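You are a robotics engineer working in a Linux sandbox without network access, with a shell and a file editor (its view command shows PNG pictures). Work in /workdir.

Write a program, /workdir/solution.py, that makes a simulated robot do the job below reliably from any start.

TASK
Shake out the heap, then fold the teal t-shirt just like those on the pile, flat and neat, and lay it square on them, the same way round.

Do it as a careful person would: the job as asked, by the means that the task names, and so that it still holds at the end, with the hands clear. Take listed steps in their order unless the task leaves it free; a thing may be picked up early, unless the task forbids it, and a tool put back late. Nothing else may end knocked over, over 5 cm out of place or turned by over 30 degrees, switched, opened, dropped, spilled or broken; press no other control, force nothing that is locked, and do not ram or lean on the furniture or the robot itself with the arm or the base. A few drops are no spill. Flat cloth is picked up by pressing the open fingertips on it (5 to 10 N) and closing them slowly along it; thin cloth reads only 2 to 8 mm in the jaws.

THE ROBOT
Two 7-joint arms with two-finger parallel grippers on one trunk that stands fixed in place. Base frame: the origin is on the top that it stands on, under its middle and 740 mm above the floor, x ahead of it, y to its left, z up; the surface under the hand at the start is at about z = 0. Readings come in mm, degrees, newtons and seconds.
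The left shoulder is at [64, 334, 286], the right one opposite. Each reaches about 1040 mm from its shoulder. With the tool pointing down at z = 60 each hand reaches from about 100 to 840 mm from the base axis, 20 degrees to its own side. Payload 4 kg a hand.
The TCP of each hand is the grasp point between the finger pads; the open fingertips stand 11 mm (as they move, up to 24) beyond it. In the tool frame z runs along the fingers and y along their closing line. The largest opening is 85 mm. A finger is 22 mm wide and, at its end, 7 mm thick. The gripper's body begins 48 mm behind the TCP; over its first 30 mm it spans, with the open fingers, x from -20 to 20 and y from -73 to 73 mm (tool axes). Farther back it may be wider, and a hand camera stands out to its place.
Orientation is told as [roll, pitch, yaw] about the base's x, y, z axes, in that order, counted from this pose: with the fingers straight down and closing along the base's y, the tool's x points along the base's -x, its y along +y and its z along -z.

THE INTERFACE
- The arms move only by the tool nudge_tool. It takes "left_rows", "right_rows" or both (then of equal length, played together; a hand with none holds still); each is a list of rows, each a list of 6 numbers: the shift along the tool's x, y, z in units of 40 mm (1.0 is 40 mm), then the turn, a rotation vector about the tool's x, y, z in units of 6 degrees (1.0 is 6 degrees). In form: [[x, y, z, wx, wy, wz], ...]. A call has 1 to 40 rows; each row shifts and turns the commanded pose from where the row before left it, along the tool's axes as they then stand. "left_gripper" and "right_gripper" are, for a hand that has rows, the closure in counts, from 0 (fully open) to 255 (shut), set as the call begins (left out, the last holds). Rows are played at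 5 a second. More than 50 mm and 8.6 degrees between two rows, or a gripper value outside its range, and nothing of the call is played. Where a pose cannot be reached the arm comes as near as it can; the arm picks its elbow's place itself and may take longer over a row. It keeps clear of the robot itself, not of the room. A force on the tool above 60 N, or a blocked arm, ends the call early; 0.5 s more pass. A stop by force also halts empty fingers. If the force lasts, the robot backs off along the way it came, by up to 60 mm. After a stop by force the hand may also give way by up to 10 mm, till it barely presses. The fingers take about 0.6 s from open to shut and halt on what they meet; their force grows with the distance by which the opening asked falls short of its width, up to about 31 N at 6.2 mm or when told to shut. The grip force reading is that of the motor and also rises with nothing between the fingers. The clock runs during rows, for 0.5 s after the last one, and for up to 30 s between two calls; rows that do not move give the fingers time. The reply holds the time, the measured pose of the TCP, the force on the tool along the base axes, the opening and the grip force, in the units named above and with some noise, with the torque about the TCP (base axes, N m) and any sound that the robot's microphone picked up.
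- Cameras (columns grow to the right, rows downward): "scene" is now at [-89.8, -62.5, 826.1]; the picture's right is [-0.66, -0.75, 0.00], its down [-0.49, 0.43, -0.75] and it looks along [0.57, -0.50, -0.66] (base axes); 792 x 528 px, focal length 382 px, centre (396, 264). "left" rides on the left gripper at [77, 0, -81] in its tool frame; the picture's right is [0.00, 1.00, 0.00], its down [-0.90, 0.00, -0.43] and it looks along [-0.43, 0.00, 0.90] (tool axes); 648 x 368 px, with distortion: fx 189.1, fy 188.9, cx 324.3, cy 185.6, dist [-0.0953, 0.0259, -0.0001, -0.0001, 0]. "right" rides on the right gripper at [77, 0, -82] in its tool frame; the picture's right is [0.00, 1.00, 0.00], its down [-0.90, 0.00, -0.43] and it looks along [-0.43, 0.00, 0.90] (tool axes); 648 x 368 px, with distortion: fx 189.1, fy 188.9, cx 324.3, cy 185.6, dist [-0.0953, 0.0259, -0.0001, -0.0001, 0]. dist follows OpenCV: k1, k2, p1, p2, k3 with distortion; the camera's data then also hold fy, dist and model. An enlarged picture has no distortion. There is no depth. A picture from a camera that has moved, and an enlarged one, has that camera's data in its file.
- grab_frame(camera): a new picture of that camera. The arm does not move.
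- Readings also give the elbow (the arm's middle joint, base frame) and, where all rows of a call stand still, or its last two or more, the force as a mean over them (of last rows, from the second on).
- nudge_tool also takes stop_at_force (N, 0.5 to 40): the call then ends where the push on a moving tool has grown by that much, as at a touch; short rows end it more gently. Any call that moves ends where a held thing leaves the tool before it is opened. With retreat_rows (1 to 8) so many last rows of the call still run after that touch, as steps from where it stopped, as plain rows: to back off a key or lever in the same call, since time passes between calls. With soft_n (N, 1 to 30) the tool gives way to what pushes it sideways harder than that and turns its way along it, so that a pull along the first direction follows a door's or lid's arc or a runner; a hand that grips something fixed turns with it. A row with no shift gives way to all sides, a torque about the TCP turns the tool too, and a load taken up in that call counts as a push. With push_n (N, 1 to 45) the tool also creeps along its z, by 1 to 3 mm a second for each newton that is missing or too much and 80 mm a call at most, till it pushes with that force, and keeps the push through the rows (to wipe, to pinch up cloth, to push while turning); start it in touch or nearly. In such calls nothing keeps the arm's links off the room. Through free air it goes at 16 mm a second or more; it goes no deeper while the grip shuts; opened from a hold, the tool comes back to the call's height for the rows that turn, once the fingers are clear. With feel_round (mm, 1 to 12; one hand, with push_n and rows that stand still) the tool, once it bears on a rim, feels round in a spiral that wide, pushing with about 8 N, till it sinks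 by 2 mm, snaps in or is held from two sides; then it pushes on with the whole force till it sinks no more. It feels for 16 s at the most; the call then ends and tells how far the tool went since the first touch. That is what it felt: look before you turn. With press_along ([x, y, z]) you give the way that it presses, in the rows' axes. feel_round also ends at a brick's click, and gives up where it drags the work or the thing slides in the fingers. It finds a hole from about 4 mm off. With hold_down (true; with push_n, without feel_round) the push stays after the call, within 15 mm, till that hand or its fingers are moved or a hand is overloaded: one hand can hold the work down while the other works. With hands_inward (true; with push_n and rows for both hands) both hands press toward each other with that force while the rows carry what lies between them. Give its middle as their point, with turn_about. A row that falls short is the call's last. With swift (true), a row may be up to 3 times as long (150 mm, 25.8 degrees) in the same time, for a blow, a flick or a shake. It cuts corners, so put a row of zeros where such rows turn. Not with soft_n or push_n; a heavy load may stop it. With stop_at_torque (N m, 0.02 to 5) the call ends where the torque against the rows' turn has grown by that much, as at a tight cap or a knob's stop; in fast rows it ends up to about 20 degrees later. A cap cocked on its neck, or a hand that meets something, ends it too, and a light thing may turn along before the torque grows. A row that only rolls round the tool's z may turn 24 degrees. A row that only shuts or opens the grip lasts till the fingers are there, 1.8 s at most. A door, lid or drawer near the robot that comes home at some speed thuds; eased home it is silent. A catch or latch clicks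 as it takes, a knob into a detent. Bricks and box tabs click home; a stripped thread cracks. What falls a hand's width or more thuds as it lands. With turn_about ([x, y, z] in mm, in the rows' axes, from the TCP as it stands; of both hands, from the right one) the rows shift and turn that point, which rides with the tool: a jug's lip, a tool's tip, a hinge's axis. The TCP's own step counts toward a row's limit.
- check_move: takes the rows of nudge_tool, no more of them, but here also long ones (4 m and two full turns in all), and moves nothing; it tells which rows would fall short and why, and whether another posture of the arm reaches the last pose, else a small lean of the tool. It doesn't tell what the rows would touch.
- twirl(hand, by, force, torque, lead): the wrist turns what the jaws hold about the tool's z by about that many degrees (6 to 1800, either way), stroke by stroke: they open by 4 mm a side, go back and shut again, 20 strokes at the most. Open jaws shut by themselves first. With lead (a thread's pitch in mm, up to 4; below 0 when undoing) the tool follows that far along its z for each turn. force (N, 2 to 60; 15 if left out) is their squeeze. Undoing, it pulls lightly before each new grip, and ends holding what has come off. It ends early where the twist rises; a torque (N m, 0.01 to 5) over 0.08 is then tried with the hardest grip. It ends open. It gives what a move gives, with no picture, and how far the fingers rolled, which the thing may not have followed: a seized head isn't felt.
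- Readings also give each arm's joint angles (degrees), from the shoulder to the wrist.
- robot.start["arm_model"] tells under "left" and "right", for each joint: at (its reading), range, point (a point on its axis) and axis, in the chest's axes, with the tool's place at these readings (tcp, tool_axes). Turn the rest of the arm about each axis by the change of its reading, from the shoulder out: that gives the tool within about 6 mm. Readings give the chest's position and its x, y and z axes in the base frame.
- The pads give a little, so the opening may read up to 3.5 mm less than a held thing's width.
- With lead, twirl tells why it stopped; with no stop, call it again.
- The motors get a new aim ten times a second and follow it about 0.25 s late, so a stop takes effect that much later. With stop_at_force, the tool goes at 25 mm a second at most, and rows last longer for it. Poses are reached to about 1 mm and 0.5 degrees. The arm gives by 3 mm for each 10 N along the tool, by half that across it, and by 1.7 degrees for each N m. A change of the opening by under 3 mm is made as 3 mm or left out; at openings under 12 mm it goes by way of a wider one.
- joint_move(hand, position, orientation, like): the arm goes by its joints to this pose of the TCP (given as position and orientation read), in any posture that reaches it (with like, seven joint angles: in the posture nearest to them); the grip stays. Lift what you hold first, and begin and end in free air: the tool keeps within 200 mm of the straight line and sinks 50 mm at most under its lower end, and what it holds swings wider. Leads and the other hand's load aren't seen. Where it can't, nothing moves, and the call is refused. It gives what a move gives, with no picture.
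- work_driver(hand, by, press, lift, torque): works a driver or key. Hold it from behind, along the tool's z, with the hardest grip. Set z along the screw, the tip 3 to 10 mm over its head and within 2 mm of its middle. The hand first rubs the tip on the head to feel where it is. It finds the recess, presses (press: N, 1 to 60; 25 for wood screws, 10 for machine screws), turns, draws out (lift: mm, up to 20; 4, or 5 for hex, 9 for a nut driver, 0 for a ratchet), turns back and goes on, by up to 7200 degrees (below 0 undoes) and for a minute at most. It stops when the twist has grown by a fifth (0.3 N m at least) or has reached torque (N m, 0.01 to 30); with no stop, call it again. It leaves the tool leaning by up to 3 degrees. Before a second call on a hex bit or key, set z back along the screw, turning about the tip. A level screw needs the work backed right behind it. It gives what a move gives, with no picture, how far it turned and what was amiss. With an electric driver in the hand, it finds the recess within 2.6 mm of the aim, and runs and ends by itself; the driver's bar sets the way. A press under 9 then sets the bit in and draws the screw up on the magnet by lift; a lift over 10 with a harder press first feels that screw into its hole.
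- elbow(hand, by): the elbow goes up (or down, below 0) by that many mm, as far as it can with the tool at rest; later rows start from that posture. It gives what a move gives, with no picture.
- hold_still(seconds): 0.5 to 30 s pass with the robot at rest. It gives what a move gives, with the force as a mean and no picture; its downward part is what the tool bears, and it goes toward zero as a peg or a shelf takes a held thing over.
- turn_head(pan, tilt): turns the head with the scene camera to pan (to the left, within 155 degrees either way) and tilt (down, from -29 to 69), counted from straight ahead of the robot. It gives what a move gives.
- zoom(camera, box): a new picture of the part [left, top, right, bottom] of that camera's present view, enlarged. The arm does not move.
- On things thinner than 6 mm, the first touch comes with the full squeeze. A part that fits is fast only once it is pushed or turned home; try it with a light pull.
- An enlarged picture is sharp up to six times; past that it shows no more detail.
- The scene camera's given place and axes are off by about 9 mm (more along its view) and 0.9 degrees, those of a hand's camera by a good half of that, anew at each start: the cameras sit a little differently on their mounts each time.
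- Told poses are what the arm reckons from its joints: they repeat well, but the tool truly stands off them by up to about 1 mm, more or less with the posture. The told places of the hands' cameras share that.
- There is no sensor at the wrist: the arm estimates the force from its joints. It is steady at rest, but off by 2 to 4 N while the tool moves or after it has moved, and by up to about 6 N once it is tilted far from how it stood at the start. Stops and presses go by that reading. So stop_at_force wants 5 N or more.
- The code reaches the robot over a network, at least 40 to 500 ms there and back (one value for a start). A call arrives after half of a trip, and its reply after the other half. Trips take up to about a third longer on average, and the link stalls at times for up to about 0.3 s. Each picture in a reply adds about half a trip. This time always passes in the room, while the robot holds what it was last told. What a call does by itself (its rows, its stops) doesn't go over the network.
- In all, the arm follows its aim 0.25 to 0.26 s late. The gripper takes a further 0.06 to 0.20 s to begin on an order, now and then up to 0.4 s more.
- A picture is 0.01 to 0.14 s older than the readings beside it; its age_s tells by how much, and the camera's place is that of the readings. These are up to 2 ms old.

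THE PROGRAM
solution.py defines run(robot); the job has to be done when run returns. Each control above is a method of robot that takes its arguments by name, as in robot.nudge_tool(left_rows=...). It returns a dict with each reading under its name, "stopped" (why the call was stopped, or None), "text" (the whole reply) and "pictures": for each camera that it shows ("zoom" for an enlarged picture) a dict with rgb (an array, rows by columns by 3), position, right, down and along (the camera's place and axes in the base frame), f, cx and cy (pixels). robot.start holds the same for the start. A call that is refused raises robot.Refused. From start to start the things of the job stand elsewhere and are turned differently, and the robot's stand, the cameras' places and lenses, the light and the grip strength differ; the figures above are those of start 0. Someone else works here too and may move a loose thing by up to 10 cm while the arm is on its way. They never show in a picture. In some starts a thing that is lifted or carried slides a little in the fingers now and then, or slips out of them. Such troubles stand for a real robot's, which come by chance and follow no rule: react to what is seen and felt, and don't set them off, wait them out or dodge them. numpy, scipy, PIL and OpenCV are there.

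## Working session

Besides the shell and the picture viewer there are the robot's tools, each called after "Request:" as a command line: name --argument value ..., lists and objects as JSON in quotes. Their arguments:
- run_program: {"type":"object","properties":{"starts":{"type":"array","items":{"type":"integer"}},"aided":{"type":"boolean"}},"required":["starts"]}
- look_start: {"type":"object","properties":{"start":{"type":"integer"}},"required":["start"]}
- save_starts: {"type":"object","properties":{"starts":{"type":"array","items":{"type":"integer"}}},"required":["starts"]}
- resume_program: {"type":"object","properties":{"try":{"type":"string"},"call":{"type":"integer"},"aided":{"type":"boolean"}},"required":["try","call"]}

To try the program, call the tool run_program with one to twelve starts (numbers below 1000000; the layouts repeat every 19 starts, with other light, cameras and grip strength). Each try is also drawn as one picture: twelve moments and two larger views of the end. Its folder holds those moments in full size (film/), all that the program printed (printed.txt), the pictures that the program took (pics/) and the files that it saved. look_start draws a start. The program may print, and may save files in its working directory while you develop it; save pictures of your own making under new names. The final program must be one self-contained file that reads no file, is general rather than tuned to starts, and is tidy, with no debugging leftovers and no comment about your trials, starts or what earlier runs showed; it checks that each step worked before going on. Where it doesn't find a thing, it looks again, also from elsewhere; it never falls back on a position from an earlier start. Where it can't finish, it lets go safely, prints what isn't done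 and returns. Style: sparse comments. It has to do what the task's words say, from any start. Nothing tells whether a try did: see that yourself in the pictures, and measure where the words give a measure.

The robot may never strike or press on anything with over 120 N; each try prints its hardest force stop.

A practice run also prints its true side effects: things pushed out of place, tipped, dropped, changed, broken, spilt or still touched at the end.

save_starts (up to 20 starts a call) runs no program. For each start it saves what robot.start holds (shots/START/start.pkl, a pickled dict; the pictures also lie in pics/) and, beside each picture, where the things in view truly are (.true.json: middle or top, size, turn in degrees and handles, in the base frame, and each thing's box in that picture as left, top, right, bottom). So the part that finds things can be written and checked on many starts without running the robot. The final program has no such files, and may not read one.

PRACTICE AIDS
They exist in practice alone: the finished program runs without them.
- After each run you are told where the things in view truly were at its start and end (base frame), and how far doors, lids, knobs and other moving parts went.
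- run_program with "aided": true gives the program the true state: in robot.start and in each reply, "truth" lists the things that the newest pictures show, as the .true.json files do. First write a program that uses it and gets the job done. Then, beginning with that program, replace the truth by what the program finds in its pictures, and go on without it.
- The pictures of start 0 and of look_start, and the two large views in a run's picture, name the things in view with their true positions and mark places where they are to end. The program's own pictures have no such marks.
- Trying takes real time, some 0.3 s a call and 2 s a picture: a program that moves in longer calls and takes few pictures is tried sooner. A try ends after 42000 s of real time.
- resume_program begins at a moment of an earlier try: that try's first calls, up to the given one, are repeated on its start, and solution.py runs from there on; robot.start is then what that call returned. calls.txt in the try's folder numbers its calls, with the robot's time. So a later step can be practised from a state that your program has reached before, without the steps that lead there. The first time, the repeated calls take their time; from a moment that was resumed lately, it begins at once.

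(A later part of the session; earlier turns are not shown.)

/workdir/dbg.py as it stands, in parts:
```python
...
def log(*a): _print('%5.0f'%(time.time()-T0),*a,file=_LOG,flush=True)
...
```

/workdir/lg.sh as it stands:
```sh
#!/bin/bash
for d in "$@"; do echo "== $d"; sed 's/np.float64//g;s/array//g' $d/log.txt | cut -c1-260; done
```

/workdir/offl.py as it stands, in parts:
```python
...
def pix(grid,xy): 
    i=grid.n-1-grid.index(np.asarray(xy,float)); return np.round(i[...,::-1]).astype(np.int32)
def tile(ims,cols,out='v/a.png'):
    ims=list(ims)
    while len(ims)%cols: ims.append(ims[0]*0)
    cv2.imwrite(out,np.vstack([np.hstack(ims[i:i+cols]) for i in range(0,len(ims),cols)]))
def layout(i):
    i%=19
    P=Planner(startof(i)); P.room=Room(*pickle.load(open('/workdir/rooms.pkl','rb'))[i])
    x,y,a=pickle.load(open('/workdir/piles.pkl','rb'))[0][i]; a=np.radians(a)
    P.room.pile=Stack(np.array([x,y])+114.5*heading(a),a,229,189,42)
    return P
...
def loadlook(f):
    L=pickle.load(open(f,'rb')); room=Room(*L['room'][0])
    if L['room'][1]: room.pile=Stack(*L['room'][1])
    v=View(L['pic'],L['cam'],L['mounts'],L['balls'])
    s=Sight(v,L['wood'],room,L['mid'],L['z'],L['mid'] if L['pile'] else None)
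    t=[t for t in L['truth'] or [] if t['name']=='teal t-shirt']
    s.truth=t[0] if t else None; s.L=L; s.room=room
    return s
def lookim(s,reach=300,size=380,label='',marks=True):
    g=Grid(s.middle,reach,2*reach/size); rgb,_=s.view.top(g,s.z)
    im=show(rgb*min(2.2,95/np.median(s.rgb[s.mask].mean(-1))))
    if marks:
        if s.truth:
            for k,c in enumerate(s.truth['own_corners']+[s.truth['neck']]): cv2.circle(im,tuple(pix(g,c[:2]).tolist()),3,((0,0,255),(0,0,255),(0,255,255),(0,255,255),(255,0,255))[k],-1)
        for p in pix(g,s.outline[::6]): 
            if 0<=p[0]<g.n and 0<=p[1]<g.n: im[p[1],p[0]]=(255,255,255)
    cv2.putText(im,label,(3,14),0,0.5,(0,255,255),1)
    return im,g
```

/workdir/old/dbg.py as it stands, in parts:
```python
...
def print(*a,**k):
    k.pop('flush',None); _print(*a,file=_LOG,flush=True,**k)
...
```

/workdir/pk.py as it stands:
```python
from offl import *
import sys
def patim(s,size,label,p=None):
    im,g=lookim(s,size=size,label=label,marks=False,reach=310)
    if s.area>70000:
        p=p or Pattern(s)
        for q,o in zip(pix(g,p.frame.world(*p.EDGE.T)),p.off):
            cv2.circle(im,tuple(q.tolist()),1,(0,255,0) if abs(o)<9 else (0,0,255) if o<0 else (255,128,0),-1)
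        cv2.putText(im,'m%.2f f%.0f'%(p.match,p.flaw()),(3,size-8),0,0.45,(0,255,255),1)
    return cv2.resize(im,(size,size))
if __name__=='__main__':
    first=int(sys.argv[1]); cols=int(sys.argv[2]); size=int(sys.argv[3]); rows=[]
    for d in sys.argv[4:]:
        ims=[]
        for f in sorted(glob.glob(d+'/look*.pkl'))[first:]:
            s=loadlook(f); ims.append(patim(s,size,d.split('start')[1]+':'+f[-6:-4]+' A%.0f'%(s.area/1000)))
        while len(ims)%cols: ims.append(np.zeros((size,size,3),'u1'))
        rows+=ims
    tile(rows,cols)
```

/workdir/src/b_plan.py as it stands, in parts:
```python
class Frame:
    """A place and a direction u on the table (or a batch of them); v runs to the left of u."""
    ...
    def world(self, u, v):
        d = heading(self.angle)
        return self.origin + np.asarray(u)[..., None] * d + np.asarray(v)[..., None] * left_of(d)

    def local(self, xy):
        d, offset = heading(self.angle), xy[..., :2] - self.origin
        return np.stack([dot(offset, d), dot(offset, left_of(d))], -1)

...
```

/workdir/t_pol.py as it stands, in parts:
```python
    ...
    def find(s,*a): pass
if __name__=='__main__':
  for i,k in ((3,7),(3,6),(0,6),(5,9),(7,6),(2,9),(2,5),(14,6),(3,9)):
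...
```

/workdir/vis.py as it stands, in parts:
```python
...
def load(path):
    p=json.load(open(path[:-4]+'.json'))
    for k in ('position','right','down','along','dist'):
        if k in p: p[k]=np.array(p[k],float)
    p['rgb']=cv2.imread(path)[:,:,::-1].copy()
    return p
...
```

Request:
run_program --starts '[152,153,154,155,156,157,158,159,161,162,164,166]' --aided true

```text
start 152: the program ran to its end; ended at 438 s after 156 calls; force stops 0; side effects: none; picture: runs/031_start152/film.png
truly, at the start (base frame, mm): teal t-shirt middle [621.0, -432.0, 32.0], its own corners (two of the hem, then the upper outer ends) [[693.0, -397.0, 1.0], [628.0, -431.0, 1.0], [540.0, -357.0, 1.0], [700.0, -482.0, 1.0]], the middle of its top edge [535.0, -440.0, 5.0], 20% lying open; folded teal t-shirt middle [420.0, 11.0, 31.0], turned 159.0 degrees; folded teal t-shirt middle [419.0, 2.0, 10.0], turned 157.0 degrees
truly, at the end (base frame, mm): teal t-shirt middle [575.0, -347.0, 5.0], its own corners (two of the hem, then the upper outer ends) [[411.0, -568.0, 12.0], [317.0, -269.0, 9.0], [599.0, -185.0, 1.0], [683.0, -433.0, 1.0]], the middle of its top edge [752.0, -283.0, 2.0], 88% lying open; folded teal t-shirt middle [420.0, 11.0, 31.0], turned 159.0 degrees
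ERR 
  File "solution.py", line 1713, in run
    try: f(robot)
         ~^^^^^^^
  File "solution.py", line 1746, in run
    shape=job.spread()
  File "solution.py", line 1580, in spread
    raise Failed("the shirt could not be spread out flat")
<run_path>.Failed: the shirt could not be spread out flat

start 153: the program ran to its end; ended at 430 s after 173 calls; force stops 0; side effects: none; picture: runs/031_start153/film.png
truly, at the start (base frame, mm): teal t-shirt middle [365.0, -442.0, 32.0], its own corners (two of the hem, then the upper outer ends) [[415.0, -381.0, 1.0], [371.0, -439.0, 1.0], [259.0, -408.0, 1.0], [457.0, -455.0, 1.0]], the middle of its top edge [289.0, -486.0, 5.0], 20% lying open; folded teal t-shirt middle [207.0, -36.0, 31.0], turned 134.0 degrees; folded teal t-shirt middle [201.0, -44.0, 10.0], turned 131.0 degrees
truly, at the end (base frame, mm): teal t-shirt middle [438.0, -250.0, 6.0], its own corners (two of the hem, then the upper outer ends) [[308.0, -494.0, 12.0], [176.0, -221.0, 2.0], [427.0, -74.0, 1.0], [557.0, -334.0, 1.0]], the middle of its top edge [589.0, -172.0, 2.0], 87% lying open; folded teal t-shirt middle [207.0, -36.0, 31.0], turned 134.0 degrees; folded teal t-shirt middle [201.0, -44.0, 10.0], turned 131.0 degrees
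ERR 
  File "solution.py", line 1713, in run
    try: f(robot)
         ~^^^^^^^
  File "solution.py", line 1746, in run
    shape=job.spread()
  File "solution.py", line 1580, in spread
    raise Failed("the shirt could not be spread out flat")
<run_path>.Failed: the shirt could not be spread out flat

start 154: the program ran to its end; ended at 474 s after 193 calls; force stops 0; side effects: none; picture: runs/031_start154/film.png
truly, at the start (base frame, mm): teal t-shirt middle [146.0, -190.0, 32.0], its own corners (two of the hem, then the upper outer ends) [[225.0, -204.0, 1.0], [152.0, -194.0, 1.0], [124.0, -82.0, 1.0], [181.0, -278.0, 1.0]], the middle of its top edge [71.0, -146.0, 5.0], 20% lying open
truly, at the end (base frame, mm): teal t-shirt middle [347.0, 339.0, 58.0], its own corners (two of the hem, then the upper outer ends) [[265.0, 260.0, 47.0], [294.0, 339.0, 52.0], [324.0, 301.0, 70.0], [299.0, 334.0, 49.0]], the middle of its top edge [233.0, 319.0, 43.0], 28% lying open; folded teal t-shirt middle [339.0, 342.0, 31.0], turned 99.0 degrees; folded teal t-shirt middle [328.0, 331.0, 10.0], turned 96.0 degrees

start 155: the program ran to its end; ended at 532 s after 205 calls; force stops 0; side effects: none; picture: runs/031_start155/film.png
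truly, at the start (base frame, mm): teal t-shirt middle [219.0, -258.0, 32.0], its own corners (two of the hem, then the upper outer ends) [[291.0, -223.0, 1.0], [226.0, -258.0, 1.0], [137.0, -183.0, 1.0], [298.0, -308.0, 1.0]], the middle of its top edge [132.0, -266.0, 5.0], 20% lying open; folded teal t-shirt middle [345.0, 291.0, 31.0], turned 123.0 degrees; folded teal t-shirt middle [340.0, 286.0, 10.0], turned 121.0 degrees
truly, at the end (base frame, mm): teal t-shirt middle [342.0, 311.0, 52.0], its own corners (two of the hem, then the upper outer ends) [[296.0, 253.0, 48.0], [243.0, 343.0, 34.0], [252.0, 276.0, 47.0], [280.0, 315.0, 48.0]], the middle of its top edge [237.0, 241.0, 41.0], 31% lying open; folded teal t-shirt middle [345.0, 291.0, 31.0], turned 123.0 degrees

start 156: the program ran to its end; ended at 431 s after 184 calls; force stops 0; side effects: none; picture: runs/031_start156/film.png
truly, at the start (base frame, mm): teal t-shirt middle [133.0, -587.0, 32.0], its own corners (two of the hem, then the upper outer ends) [[211.0, -570.0, 1.0], [140.0, -588.0, 1.0], [72.0, -494.0, 1.0], [197.0, -655.0, 1.0]], the middle of its top edge [47.0, -574.0, 5.0], 21% lying open; folded teal t-shirt middle [392.0, -25.0, 31.0], turned 59.0 degrees; folded teal t-shirt middle [384.0, -28.0, 10.0], turned 56.0 degrees
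truly, at the end (base frame, mm): teal t-shirt middle [397.0, -35.0, 52.0], its own corners (two of the hem, then the upper outer ends) [[291.0, -70.0, 45.0], [393.0, 98.0, 47.0], [349.0, -32.0, 51.0], [353.0, 13.0, 52.0]], the middle of its top edge [293.0, 41.0, 40.0], 34% lying open; folded teal t-shirt middle [392.0, -25.0, 31.0], turned 59.0 degrees; folded teal t-shirt middle [384.0, -28.0, 10.0], turned 56.0 degrees

start 157: the program ran to its end; ended at 634 s after 248 calls; force stops 0; side effects: none; picture: runs/031_start157/film.png
truly, at the start (base frame, mm): teal t-shirt middle [196.0, -38.0, 32.0], its own corners (two of the hem, then the upper outer ends) [[188.0, 41.0, 1.0], [198.0, -31.0, 1.0], [96.0, -88.0, 1.0], [271.0, 18.0, 1.0]], the middle of its top edge [173.0, -122.0, 5.0], 21% lying open
truly, at the end (base frame, mm): teal t-shirt middle [-158.0, 248.0, 52.0], its own corners (two of the hem, then the upper outer ends) [[-70.0, 195.0, 5.0], [-205.0, 208.0, 48.0], [-157.0, 176.0, 42.0], [-127.0, 143.0, 46.0]], the middle of its top edge [-201.0, 121.0, 41.0], 32% lying open; folded teal t-shirt middle [-177.0, 236.0, 31.0], turned 175.0 degrees

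start 158: the program ran to its end; ended at 390 s after 161 calls; force stops 0; side effects: none; picture: runs/031_start158/film.png
truly, at the start (base frame, mm): teal t-shirt middle [523.0, -577.0, 32.0], its own corners (two of the hem, then the upper outer ends) [[561.0, -508.0, 1.0], [529.0, -573.0, 1.0], [413.0, -563.0, 1.0], [616.0, -573.0, 1.0]], the middle of its top edge [457.0, -634.0, 5.0], 20% lying open; folded teal t-shirt middle [246.0, 3.0, 31.0], turned 124.0 degrees; folded teal t-shirt middle [238.0, -2.0, 10.0], turned 122.0 degrees
truly, at the end (base frame, mm): teal t-shirt middle [247.0, 8.0, 50.0], its own corners (two of the hem, then the upper outer ends) [[229.0, -114.0, 49.0], [177.0, 13.0, 54.0], [158.0, 32.0, 50.0], [180.0, -22.0, 46.0]], the middle of its top edge [142.0, -56.0, 34.0], 35% lying open

start 159: the program ran to its end; ended at 409 s after 177 calls; force stops 0; side effects: none; picture: runs/031_start159/film.png
truly, at the start (base frame, mm): teal t-shirt middle [531.0, -340.0, 32.0], its own corners (two of the hem, then the upper outer ends) [[598.0, -297.0, 1.0], [538.0, -339.0, 1.0], [441.0, -275.0, 1.0], [616.0, -381.0, 1.0]], the middle of its top edge [446.0, -359.0, 5.0], 21% lying open; folded teal t-shirt middle [364.0, 169.0, 31.0], turned 126.0 degrees; folded teal t-shirt middle [355.0, 164.0, 10.0], turned 123.0 degrees
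truly, at the end (base frame, mm): teal t-shirt middle [470.0, -197.0, 4.0], its own corners (two of the hem, then the upper outer ends) [[624.0, 24.0, 7.0], [739.0, -250.0, 11.0], [437.0, -387.0, 1.0], [322.0, -38.0, 1.0]], the middle of its top edge [288.0, -275.0, 2.0], 95% lying open; folded teal t-shirt middle [364.0, 169.0, 31.0], turned 126.0 degrees; folded teal t-shirt middle [355.0, 164.0, 10.0], turned 123.0 degrees
ERR 
  File "solution.py", line 1713, in run
    try: f(robot)
         ~^^^^^^^
  File "solution.py", line 1746, in run
    shape=job.spread()
  File "solution.py", line 1580, in spread
    raise Failed("the shirt could not be spread out flat")
<run_path>.Failed: the shirt could not be spread out flat

start 161: the program ran to its end; ended at 566 s after 224 calls; force stops 0; side effects: none; picture: runs/031_start161/film.png
truly, at the start (base frame, mm): teal t-shirt middle [211.0, -502.0, 32.0], its own corners (two of the hem, then the upper outer ends) [[286.0, -530.0, 1.0], [216.0, -507.0, 1.0], [209.0, -391.0, 1.0], [229.0, -594.0, 1.0]], the middle of its top edge [145.0, -445.0, 5.0], 21% lying open; folded teal t-shirt middle [366.0, -37.0, 31.0], turned 60.0 degrees; folded teal t-shirt middle [358.0, -40.0, 10.0], turned 58.0 degrees
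truly, at the end (base frame, mm): teal t-shirt middle [367.0, -53.0, 53.0], its own corners (two of the hem, then the upper outer ends) [[247.0, -98.0, 28.0], [354.0, 46.0, 53.0], [308.0, -65.0, 51.0], [323.0, 1.0, 54.0]], the middle of its top edge [261.0, 14.0, 42.0], 31% lying open; folded teal t-shirt middle [366.0, -37.0, 31.0], turned 60.0 degrees; folded teal t-shirt middle [358.0, -40.0, 10.0], turned 58.0 degrees

start 162: the program ran to its end; ended at 552 s after 217 calls; force stops 0; side effects: none; picture: runs/031_start162/film.png
truly, at the start (base frame, mm): teal t-shirt middle [485.0, -241.0, 32.0], its own corners (two of the hem, then the upper outer ends) [[545.0, -188.0, 1.0], [492.0, -239.0, 1.0], [387.0, -190.0, 1.0], [574.0, -269.0, 1.0]], the middle of its top edge [403.0, -271.0, 5.0], 20% lying open
truly, at the end (base frame, mm): teal t-shirt middle [212.0, 233.0, 55.0], its own corners (two of the hem, then the upper outer ends) [[214.0, 147.0, 51.0], [128.0, 192.0, 53.0], [181.0, 166.0, 47.0], [164.0, 220.0, 51.0]], the middle of its top edge [163.0, 128.0, 43.0], 29% lying open; folded teal t-shirt middle [213.0, 218.0, 31.0], turned 151.0 degrees; folded teal t-shirt middle [215.0, 203.0, 10.0], turned 148.0 degrees

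start 164: the program ran to its end; ended at 474 s after 195 calls; force stops 0; side effects: none; picture: runs/031_start164/film.png
truly, at the start (base frame, mm): teal t-shirt middle [199.0, -473.0, 32.0], its own corners (two of the hem, then the upper outer ends) [[277.0, -489.0, 1.0], [205.0, -478.0, 1.0], [180.0, -364.0, 1.0], [230.0, -561.0, 1.0]], the middle of its top edge [125.0, -427.0, 5.0], 20% lying open; folded teal t-shirt middle [371.0, -113.0, 31.0], turned 68.0 degrees; folded teal t-shirt middle [361.0, -118.0, 10.0], turned 65.0 degrees
truly, at the end (base frame, mm): teal t-shirt middle [354.0, 383.0, 8.0], its own corners (two of the hem, then the upper outer ends) [[137.0, 380.0, 16.0], [137.0, 402.0, 8.0], [450.0, 335.0, 18.0], [472.0, 431.0, 23.0]], the middle of its top edge [548.0, 380.0, 2.0], 48% lying open; folded teal t-shirt middle [371.0, -113.0, 31.0], turned 68.0 degrees; folded teal t-shirt middle [361.0, -118.0, 10.0], turned 65.0 degrees
ERR n
    try: f(robot)
         ~^^^^^^^
  File "solution.py", line 1748, in run
    packet=job.fold_hem(strip)
  File "solution.py", line 1727, in g
    r=f(self,*a,**k)
  File "solution.py", line 1622, in fold_hem
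    raise Spoilt("the hem is out of reach")
<run_path>.Spoilt: the hem is out of reach

start 166: the program ran to its end; ended at 535 s after 194 calls; force stops 0; side effects: none; picture: runs/031_start166/film.png
truly, at the start (base frame, mm): teal t-shirt middle [359.0, -60.0, 32.0], its own corners (two of the hem, then the upper outer ends) [[349.0, 19.0, 1.0], [361.0, -53.0, 1.0], [261.0, -113.0, 1.0], [432.0, -1.0, 1.0]], the middle of its top edge [338.0, -144.0, 5.0], 21% lying open
truly, at the end (base frame, mm): teal t-shirt middle [-167.0, 199.0, 50.0], its own corners (two of the hem, then the upper outer ends) [[-33.0, 168.0, 2.0], [-265.0, 146.0, 53.0], [-153.0, 133.0, 43.0], [-115.0, 121.0, 43.0]], the middle of its top edge [-168.0, 69.0, 38.0], 35% lying open; folded teal t-shirt middle [-181.0, 188.0, 31.0], turned -172.0 degrees; folded teal t-shirt middle [-170.0, 177.0, 10.0], turned -174.0 degrees
```

```bash
cd /workdir && cat > seq.sh <<'E'
#!/bin/bash
for d in "$@"; do echo "== ${d#runs/} $(grep -m1 ' P ' $d/log.txt | tr -d "',{}" | sed 's/ *[0-9]* P//;s/ ok.*//' | cut -c1-170)"
grep -E "try edge|> (trail|stretch|turn_in|fold_hem|put_on)|pattern|done False|< |stopped|short|LEANT|refused" $d/log.txt | sed -E 's/^ *[0-9]+ +//; s/pattern match ([0-9.]+) untidy ([0-9.]+).*up (.).*/[m\1 u\2 \3]/; s/try edge (-?[0-9]) flip (.).*/e\1\2/; s/^> ([a-z_]+).*/\1/; s/^(short|stopped|refused|LEANT).*/\1!/; s/^< ([a-z_]+) False.*/x/; s/done False.*/FAIL/' | tr '\n' ' '; echo; done
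E
chmod +x seq.sh; ./seq.sh runs/031_*; python3 pk.py 4 10 190 runs/031_start{152,153,154,155,156,157}
```

```text
== 031_start152  inset: 8 drag: 130 hem: 70 jaws: 44 comb: 45 grip: 14 gather: 34 shoulder: 105 laycomb: 2 attempts: 9 slip: 25 sh: 0
trail stretch trail stretch [m0.57 u8.9 T] e3T [m0.59 u3.0 F] e-1F x e1F x e2F [m0.82 u1.5 F] e3F [m0.74 u1.7 F] e3F [m0.74 u1.8 F] e3F 
== 031_start153  inset: 8 drag: 130 hem: 84 jaws: 44 comb: 45 grip: 14 gather: 34 shoulder: 105 laycomb: 45 attempts: 9 slip: 25 sh: 0
trail stretch [m0.64 u9.9 F] e3F x e3T x e-1F FAIL [m0.64 u9.8 F] e3F [m0.66 u2.4 F] e3F [m0.67 u2.2 F] e3F [m0.62 u2.1 F] e-1F [m0.87 u2.2 F] e1F x e3F [m0.71 u2.1 F] e3F 
== 031_start154  inset: 8 drag: 130 hem: 84 jaws: 44 comb: 45 grip: 14 gather: 34 shoulder: 160 laycomb: 45 attempts: 9 slip: 25 sh: 0
trail stretch [m0.62 u9.6 F] e2F [m0.85 u1.3 F] e3F [m0.76 u3.8 F] e2F [m0.86 u1.4 F] e3F [m0.91 u0.8 F] turn_in turn_in fold_hem put_on_pile short! short! short! FAIL x 
== 031_start155  inset: 8 drag: 130 hem: 70 jaws: 44 comb: 45 grip: 14 gather: 34 shoulder: 160 laycomb: 2 attempts: 9 slip: 25 sh: 0
trail stretch trail stretch [m0.57 u10.0 F] e3F [m0.63 u7.5 T] e2T [m0.85 u1.1 F] e-1F [m0.98 u0.4 F] turn_in turn_in fold_hem put_on_pile 
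== 031_start156  inset: 8 drag: 130 hem: 84 jaws: 44 comb: 45 grip: 14 gather: 34 shoulder: 135 laycomb: 2 attempts: 9 slip: 25 sh: 0
trail stretch short! FAIL [m0.62 u9.1 T] e3T [m0.80 u1.7 F] e3F [m0.89 u1.2 F] e1F [m0.94 u0.4 F] turn_in turn_in turn_in fold_hem put_on_pile 
== 031_start157  inset: 8 drag: 70 hem: 70 jaws: 44 comb: 45 grip: 14 gather: 34 shoulder: 135 laycomb: 45 attempts: 9 slip: 25 sh: 0
trail stretch [m0.61 u10.9 F] e2F [m0.80 u1.3 F] e3F [m0.77 u1.8 F] e2F [m0.83 u1.5 F] e3F [m0.83 u1.4 F] e1F [m0.85 u0.7 F] turn_in turn_in fold_hem put_on_pile 
== 031_start158  inset: 8 drag: 130 hem: 70 jaws: 44 comb: 45 grip: 14 gather: 34 shoulder: 135 laycomb: 45 attempts: 9 slip: 25 sh: 0
trail stretch [m0.51 u10.0 T] e-1T x e-1F [m0.63 u2.9 T] e3T [m0.75 u0.9 F] turn_in turn_in turn_in fold_hem put_on_pile 
== 031_start159  inset: 8 drag: 70 hem: 84 jaws: 44 comb: 45 grip: 14 gather: 34 shoulder: 105 laycomb: 45 attempts: 9 slip: 25 sh: 0
trail stretch [m0.66 u9.1 T] e2T [m0.98 u0.5 F] e3F [m0.75 u2.1 F] e3F [m0.77 u1.8 F] e2F [m0.82 u1.7 F] e3F [m0.71 u2.1 F] e3F [m0.77 u1.9 F] e2F 
== 031_start161  inset: 8 drag: 70 hem: 84 jaws: 44 comb: 45 grip: 14 gather: 34 shoulder: 135 laycomb: 2 attempts: 9 slip: 25 sh: 0
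trail stretch [m0.68 u8.7 T] e3T [m0.69 u3.3 F] e2F [m0.81 u1.3 F] e3F [m0.84 u1.0 F] e3F [m0.86 u1.1 F] e1F [m0.95 u0.4 F] turn_in turn_in turn_in fold_hem put_on_pile 
== 031_start162  inset: 8 drag: 70 hem: 70 jaws: 44 comb: 45 grip: 14 gather: 34 shoulder: 160 laycomb: 2 attempts: 9 slip: 25 sh: 0
trail stretch [m0.60 u8.8 T] e3T [m0.70 u6.3 F] e2F [m0.84 u1.0 F] e3F [m0.69 u4.6 F] e2F [m0.83 u1.3 F] e3F [m0.82 u1.6 F] e-1F [m0.95 u0.4 F] turn_in turn_in fold_hem put_on_pile 
== 031_start164  inset: 8 drag: 70 hem: 70 jaws: 44 comb: 45 grip: 14 gather: 34 shoulder: 105 laycomb: 2 attempts: 9 slip: 25 sh: 0
trail stretch [m0.64 u9.7 F] e2F [m0.86 u1.5 T] e3T [m0.69 u1.3 F] e3F [m0.53 u2.0 F] e3F [m0.64 u3.2 F] e1F [m0.96 u0.5 F] turn_in turn_in turn_in fold_hem 
== 031_start166  inset: 8 drag: 70 hem: 84 jaws: 44 comb: 45 grip: 14 gather: 34 shoulder: 160 laycomb: 45 attempts: 9 slip: 25 sh: 0
trail stretch [m0.62 u9.2 F] e2F [m0.80 u1.2 F] e3F [m0.87 u0.5 F] turn_in turn_in fold_hem put_on_pile 
```

View /workdir/v/a.png

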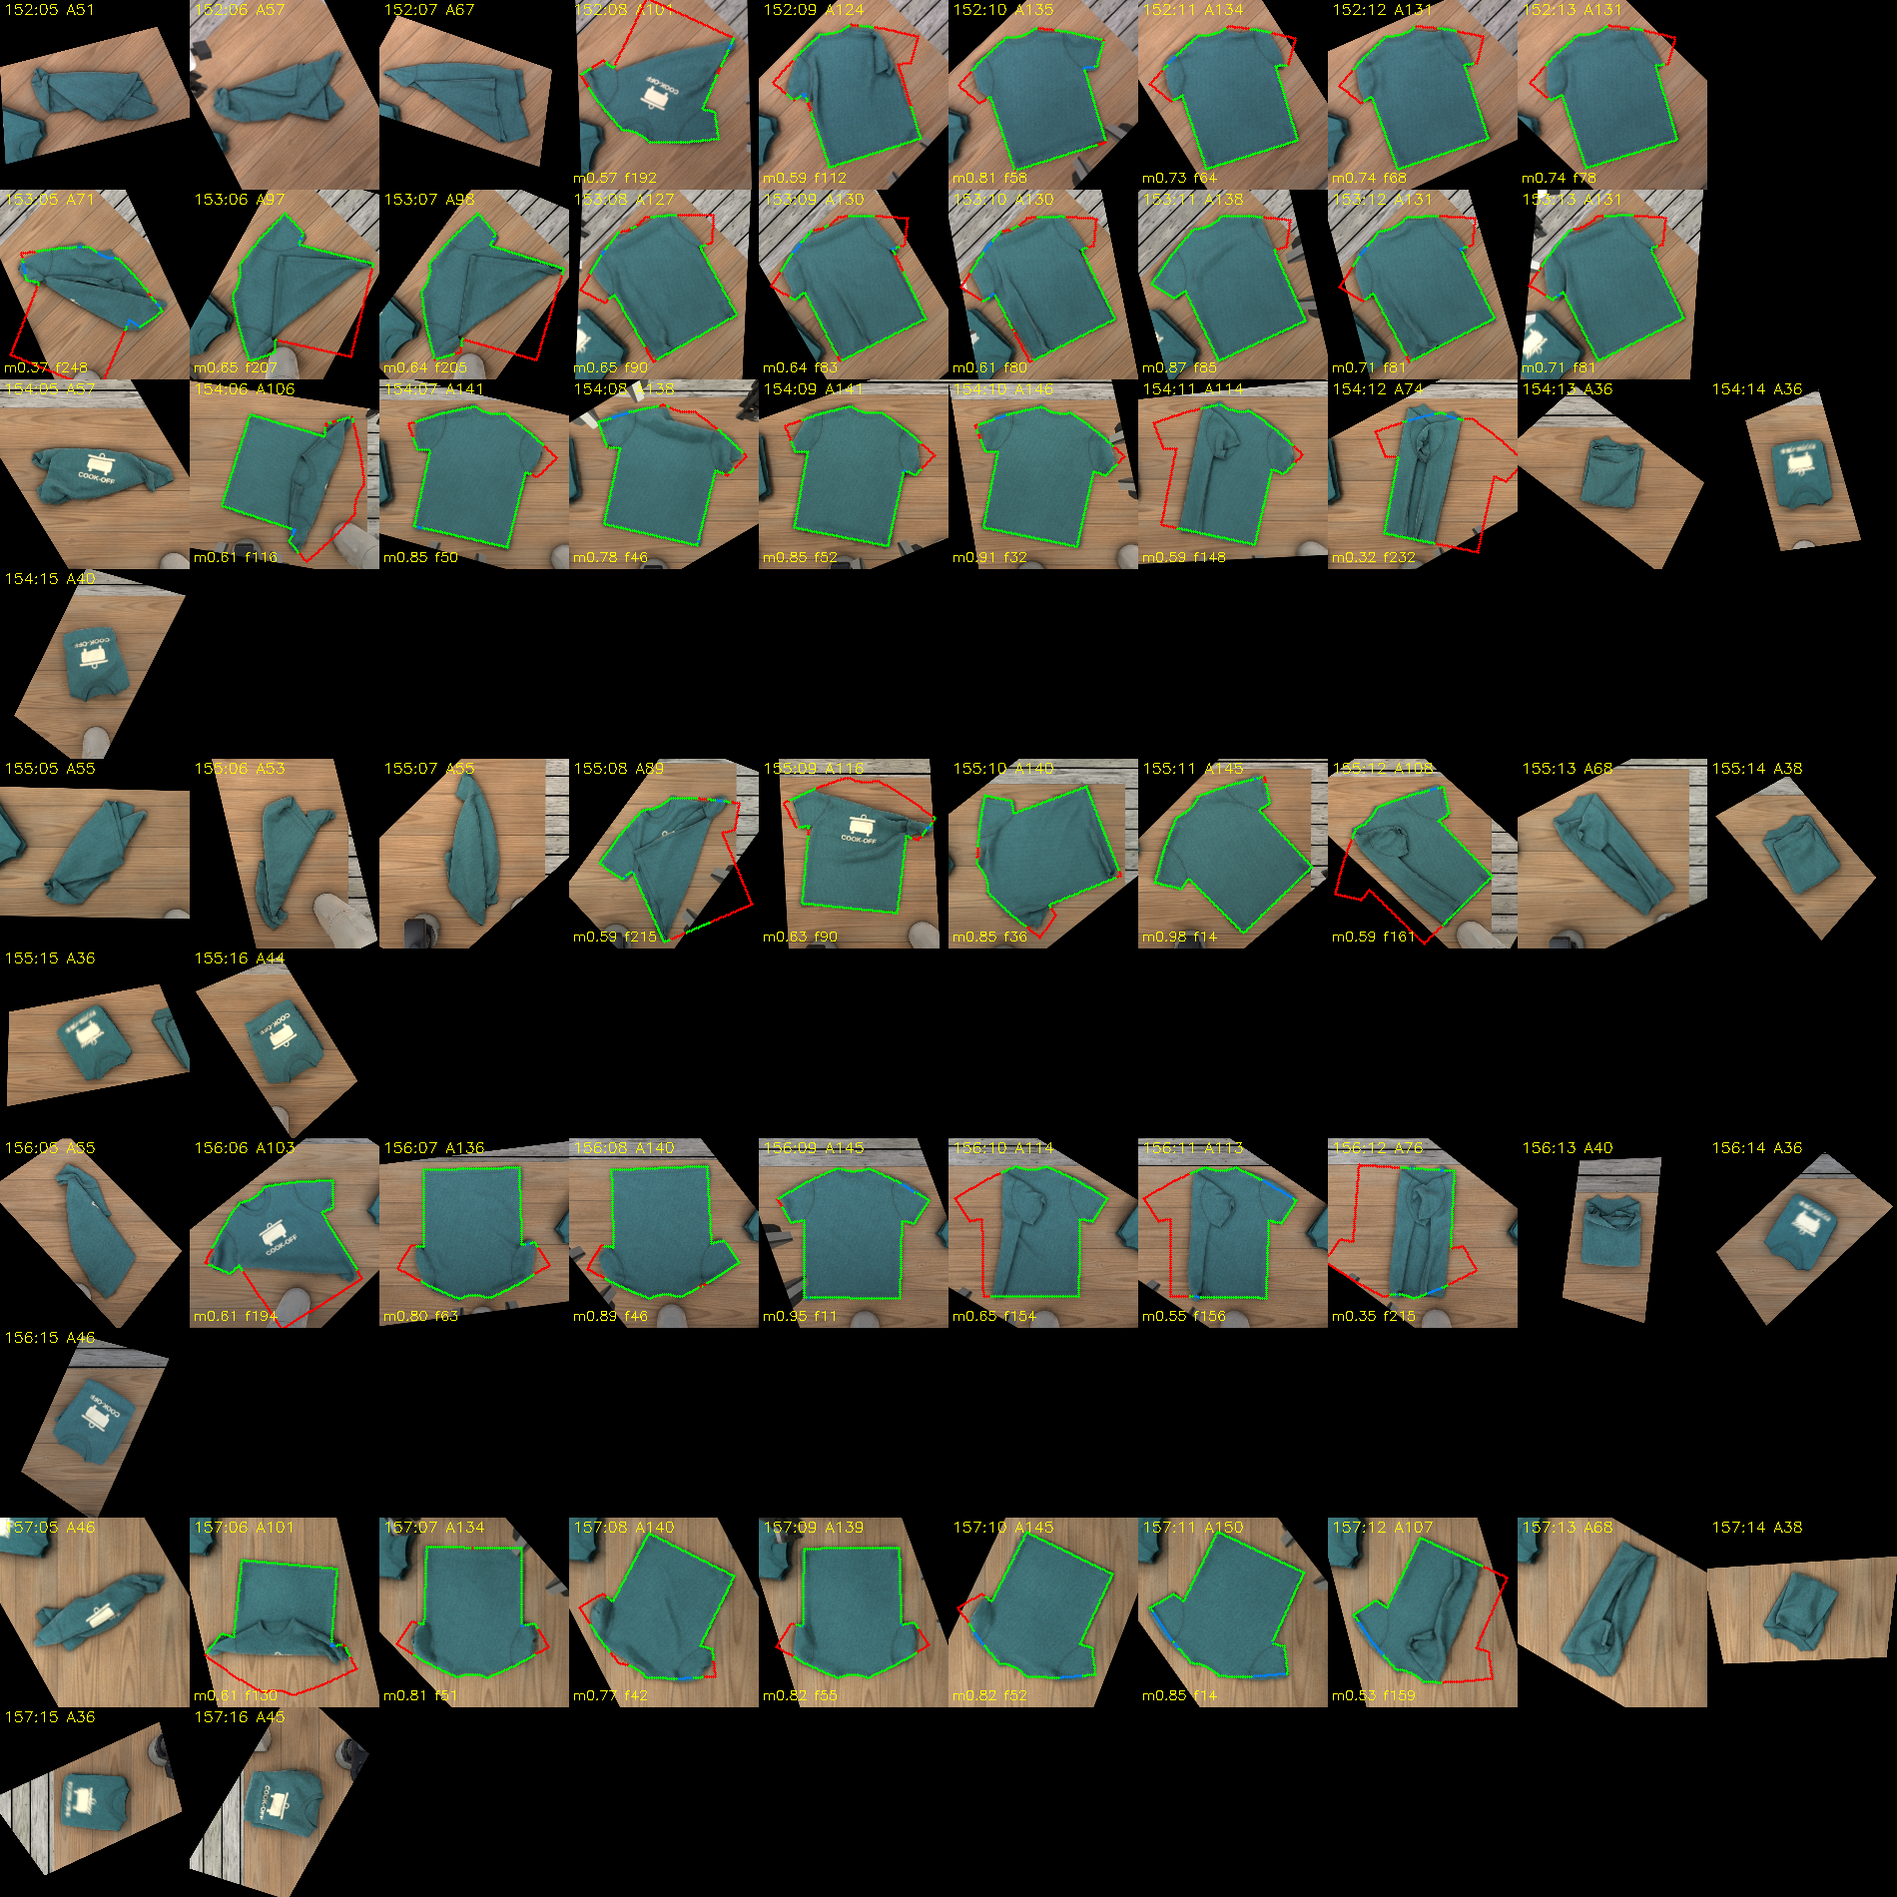

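```bash
cd /workdir && cat > en.py <<'E'
from offl import *
import sys
S=int(sys.argv[1]); ims=[]
def rd(f):
    if not os.path.exists(f): return np.zeros((S,S,3),'u1')
    im=cv2.imread(f); return cv2.resize(im,(S,S),interpolation=cv2.INTER_AREA)
for d in sys.argv[2:]:
    if not os.path.exists(d+'/snap_end.png'): continue
    fs=sorted(glob.glob(d+'/look*.pkl')); row=[]
    for f,r in zip((fs[-4],fs[-3],fs[-1]),(240,170,170)):
        s=loadlook(f); im,g=lookim(s,reach=r,size=S,label=d.split('start')[1]+':'+f[-6:-4],marks=False)
        if f==fs[-1]:
            p=s.room.pile; cv2.polylines(im,[pix(g,p.world(np.array([0,0,-p.length,-p.length]),np.array([1,-1,-1,1])*p.width/2))],True,(0,255,255),1)
        row.append(cv2.resize(im,(S,S)))
    ims+=row+[rd(d+'/snap_%s.png'%n) for n in ('end','hang','hang_left','hang_right')]
tile(ims,7)
E
cat > fin.py <<'E'
from offl import *
import sys
def report(d,f=None):
    f=f or sorted(glob.glob(d+'/look*.pkl'))[-1]
    L=pickle.load(open(f,'rb')); T=L['truth']
    t=[t for t in T if t['name']=='teal t-shirt'][0]
    x,y,a=pickle.load(open('/workdir/piles.pkl','rb'))[0][int(d.split('start')[1])%19]
    F=Frame((x,y),np.radians(a)); c=F.local(np.array(t['corners'])); o=np.array(t['own_corners'])
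    print(d[5:],'corners',c.round().astype(int).tolist(),'hem',np.c_[F.local(o[:2]),o[:2,2]].round().astype(int).tolist(),'neck',F.local(np.array(t['neck'])).round(),'top',t['top_z'],'mid',F.local(np.array(t['centre'])).round())
    return T
if __name__=='__main__':
    for d in sys.argv[1:]:
        if os.path.exists(d+'/snap_end.png'): T=report(d)
E
python3 fin.py runs/031_*; grep -hE " (side|strip|packet|hang \[|end) " runs/031_*/log.txt | sed 's/np.float64//g' | sed -E 's/([0-9]\.[0-9])[0-9]+/\1/g' | cut -c1-150; python3 en.py 250 runs/031_*
```

```text
031_start154 corners [[-101, 81], [-105, -83], [101, -90], [91, 109]] hem [[86, 69, 47], [45, -4, 52]] neck [108.   6.] top 81.0 mid [-7.  4.]
031_start155 corners [[-102, 78], [-113, -88], [91, -131], [110, 73]] hem [[62, 5, 48], [57, -99, 34]] neck [118. -17.] top 75.0 mid [ -8. -18.]
031_start156 corners [[-105, -90], [106, -95], [114, 95], [-111, 91]] hem [[63, 91, 45], [62, -106, 47]] neck [119.  -6.] top 75.0 mid [-9.  6.]
031_start157 corners [[-116, -60], [93, -102], [112, 95], [-102, 100]] hem [[32, 110, 5], [30, -25, 48]] neck [117. -14.] top 81.0 mid [-14.  18.]
031_start158 corners [[-100, -102], [63, -137], [114, 101], [-95, 98]] hem [[80, 87, 49], [52, -47, 54]] neck [119.  -9.] top 79.0 mid [-4. -4.]
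031_start161 corners [[-103, -83], [111, -81], [94, 115], [-108, 93]] hem [[73, 112, 28], [52, -66, 53]] neck [116.   8.] top 76.0 mid [-9. 13.]
031_start162 corners [[-104, 81], [-109, -78], [89, -104], [96, 86]] hem [[62, 35, 51], [64, -62, 53]] neck [103.  -0.] top 77.0 mid [-13.  -8.]
031_start166 corners [[-112, 94], [-100, -81], [107, -91], [95, 113]] hem [[40, 144, 2], [30, -89, 53]] neck [120.  -4.] top 80.0 mid [-9. 15.]
 1744 side 1 line [84.  91.5] got [95.1 98.1]
 1882 side -1 line [78.5 88.2] got [73.8 76. ]
 1882 strip 435.1 171.7 2.8 6.0 sides [(81.5), (82.3)] end 364.3
 2063 packet 218.8 172.2 3.3 3.4
 2428 end 228.4 181.0 5.2 8.0 [3.2 0.9] 4.2
 2128 side 1 line [70.  91.5] got [73.8 85.7]
 2291 side -1 line [68.1 94.4] got [74.4 89.9]
 2291 strip 430.0 162.5 5.7 12.6 sides [(61.9), (74.4)] end 354.0
 2451 packet 225.3 172.3 2.7 3.0
 2695 end 235.2 196.8 5.1 8.1 [  5.9 -14.5] -5.6
 1714 side 1 line [84.  91.5] got [98.1 91.1]
 1842 side -1 line [76.9 91.7] got [81.9 90.2]
 1842 strip 427.8 179.8 2.9 12.3 sides [(89.8), (90.5)] end 349.7
 2041 packet 226.1 184.3 3.5 3.3
 2358 end 240.6 199.7 5.1 13.4 [4.5 2.3] -2.5
 2229 side 1 line [70.  91.5] got [70.1 80.3]
 2396 side -1 line [69.9 97.1] got [74.5 91.9]
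 2396 strip 426.5 161.6 6.0 12.8 sides [(62.8), (68.5)] end 347.1
 2501 packet 226.6 171.9 4.1 6.2
 2743 end 247.7 193.0 5.7 9.3 [2.4 8.9] -1.9
 1412 side 1 line [70.  91.5] got [77.6 99.7]
 1641 side -1 line [66.2 87.4] got [74.2 83.9]
 1641 strip 426.4 169.3 6.6 10.7 sides [(64.7), (73.6)] end 346.8
 1807 packet 233.6 178.6 4.7 6.9
 2180 end 234.7 213.5 5.9 13.6 [ 6.8 -5.7] 1.9
 2007 side 1 line [84.  91.5] got [94.5 92.8]
 2200 side -1 line [78.7 90.8] got [84.7 90.4]
 2200 strip 431.8 182.0 2.5 2.8 sides [(86.6), (85.3)] end 357.6
 2408 packet 219.2 185.8 3.3 3.0
 2648 end 234.4 190.0 4.3 5.8 [1.8 9.7] 1.4
 2356 side 1 line [70.  91.5] got [72.9 94.7]
 2495 side -1 line [68.5 89.9] got [75.6 82.7]
 2495 strip 435.0 164.2 6.2 8.9 sides [(65.2), (71.7)] end 364.0
 2594 packet 219.2 175.6 3.7 2.6
 2813 end 226.7 190.4 5.7 7.2 [ -0.5 -10.2] -3.0
 2330 side 1 line [70.  91.5] got [86.7 90.3]
 2435 side -1 line [61.7 92.1] got [72.  82.6]
 2435 strip 430.5 166.0 4.0 8.5 sides [(71.8), (77.9)] end 355.1
 1436 side 1 line [84.  91.5] got [94.5 90.2]
 1593 side -1 line [78.7 92.2] got [77.6 91.3]
 1593 strip 433.0 179.1 3.2 4.0 sides [(82.9), (82.8)] end 360.0
 1844 packet 223.8 182.0 2.8 3.8
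 2277 end 237.2 213.2 6.4 15.3 [5.9 7.9] 1.3
```

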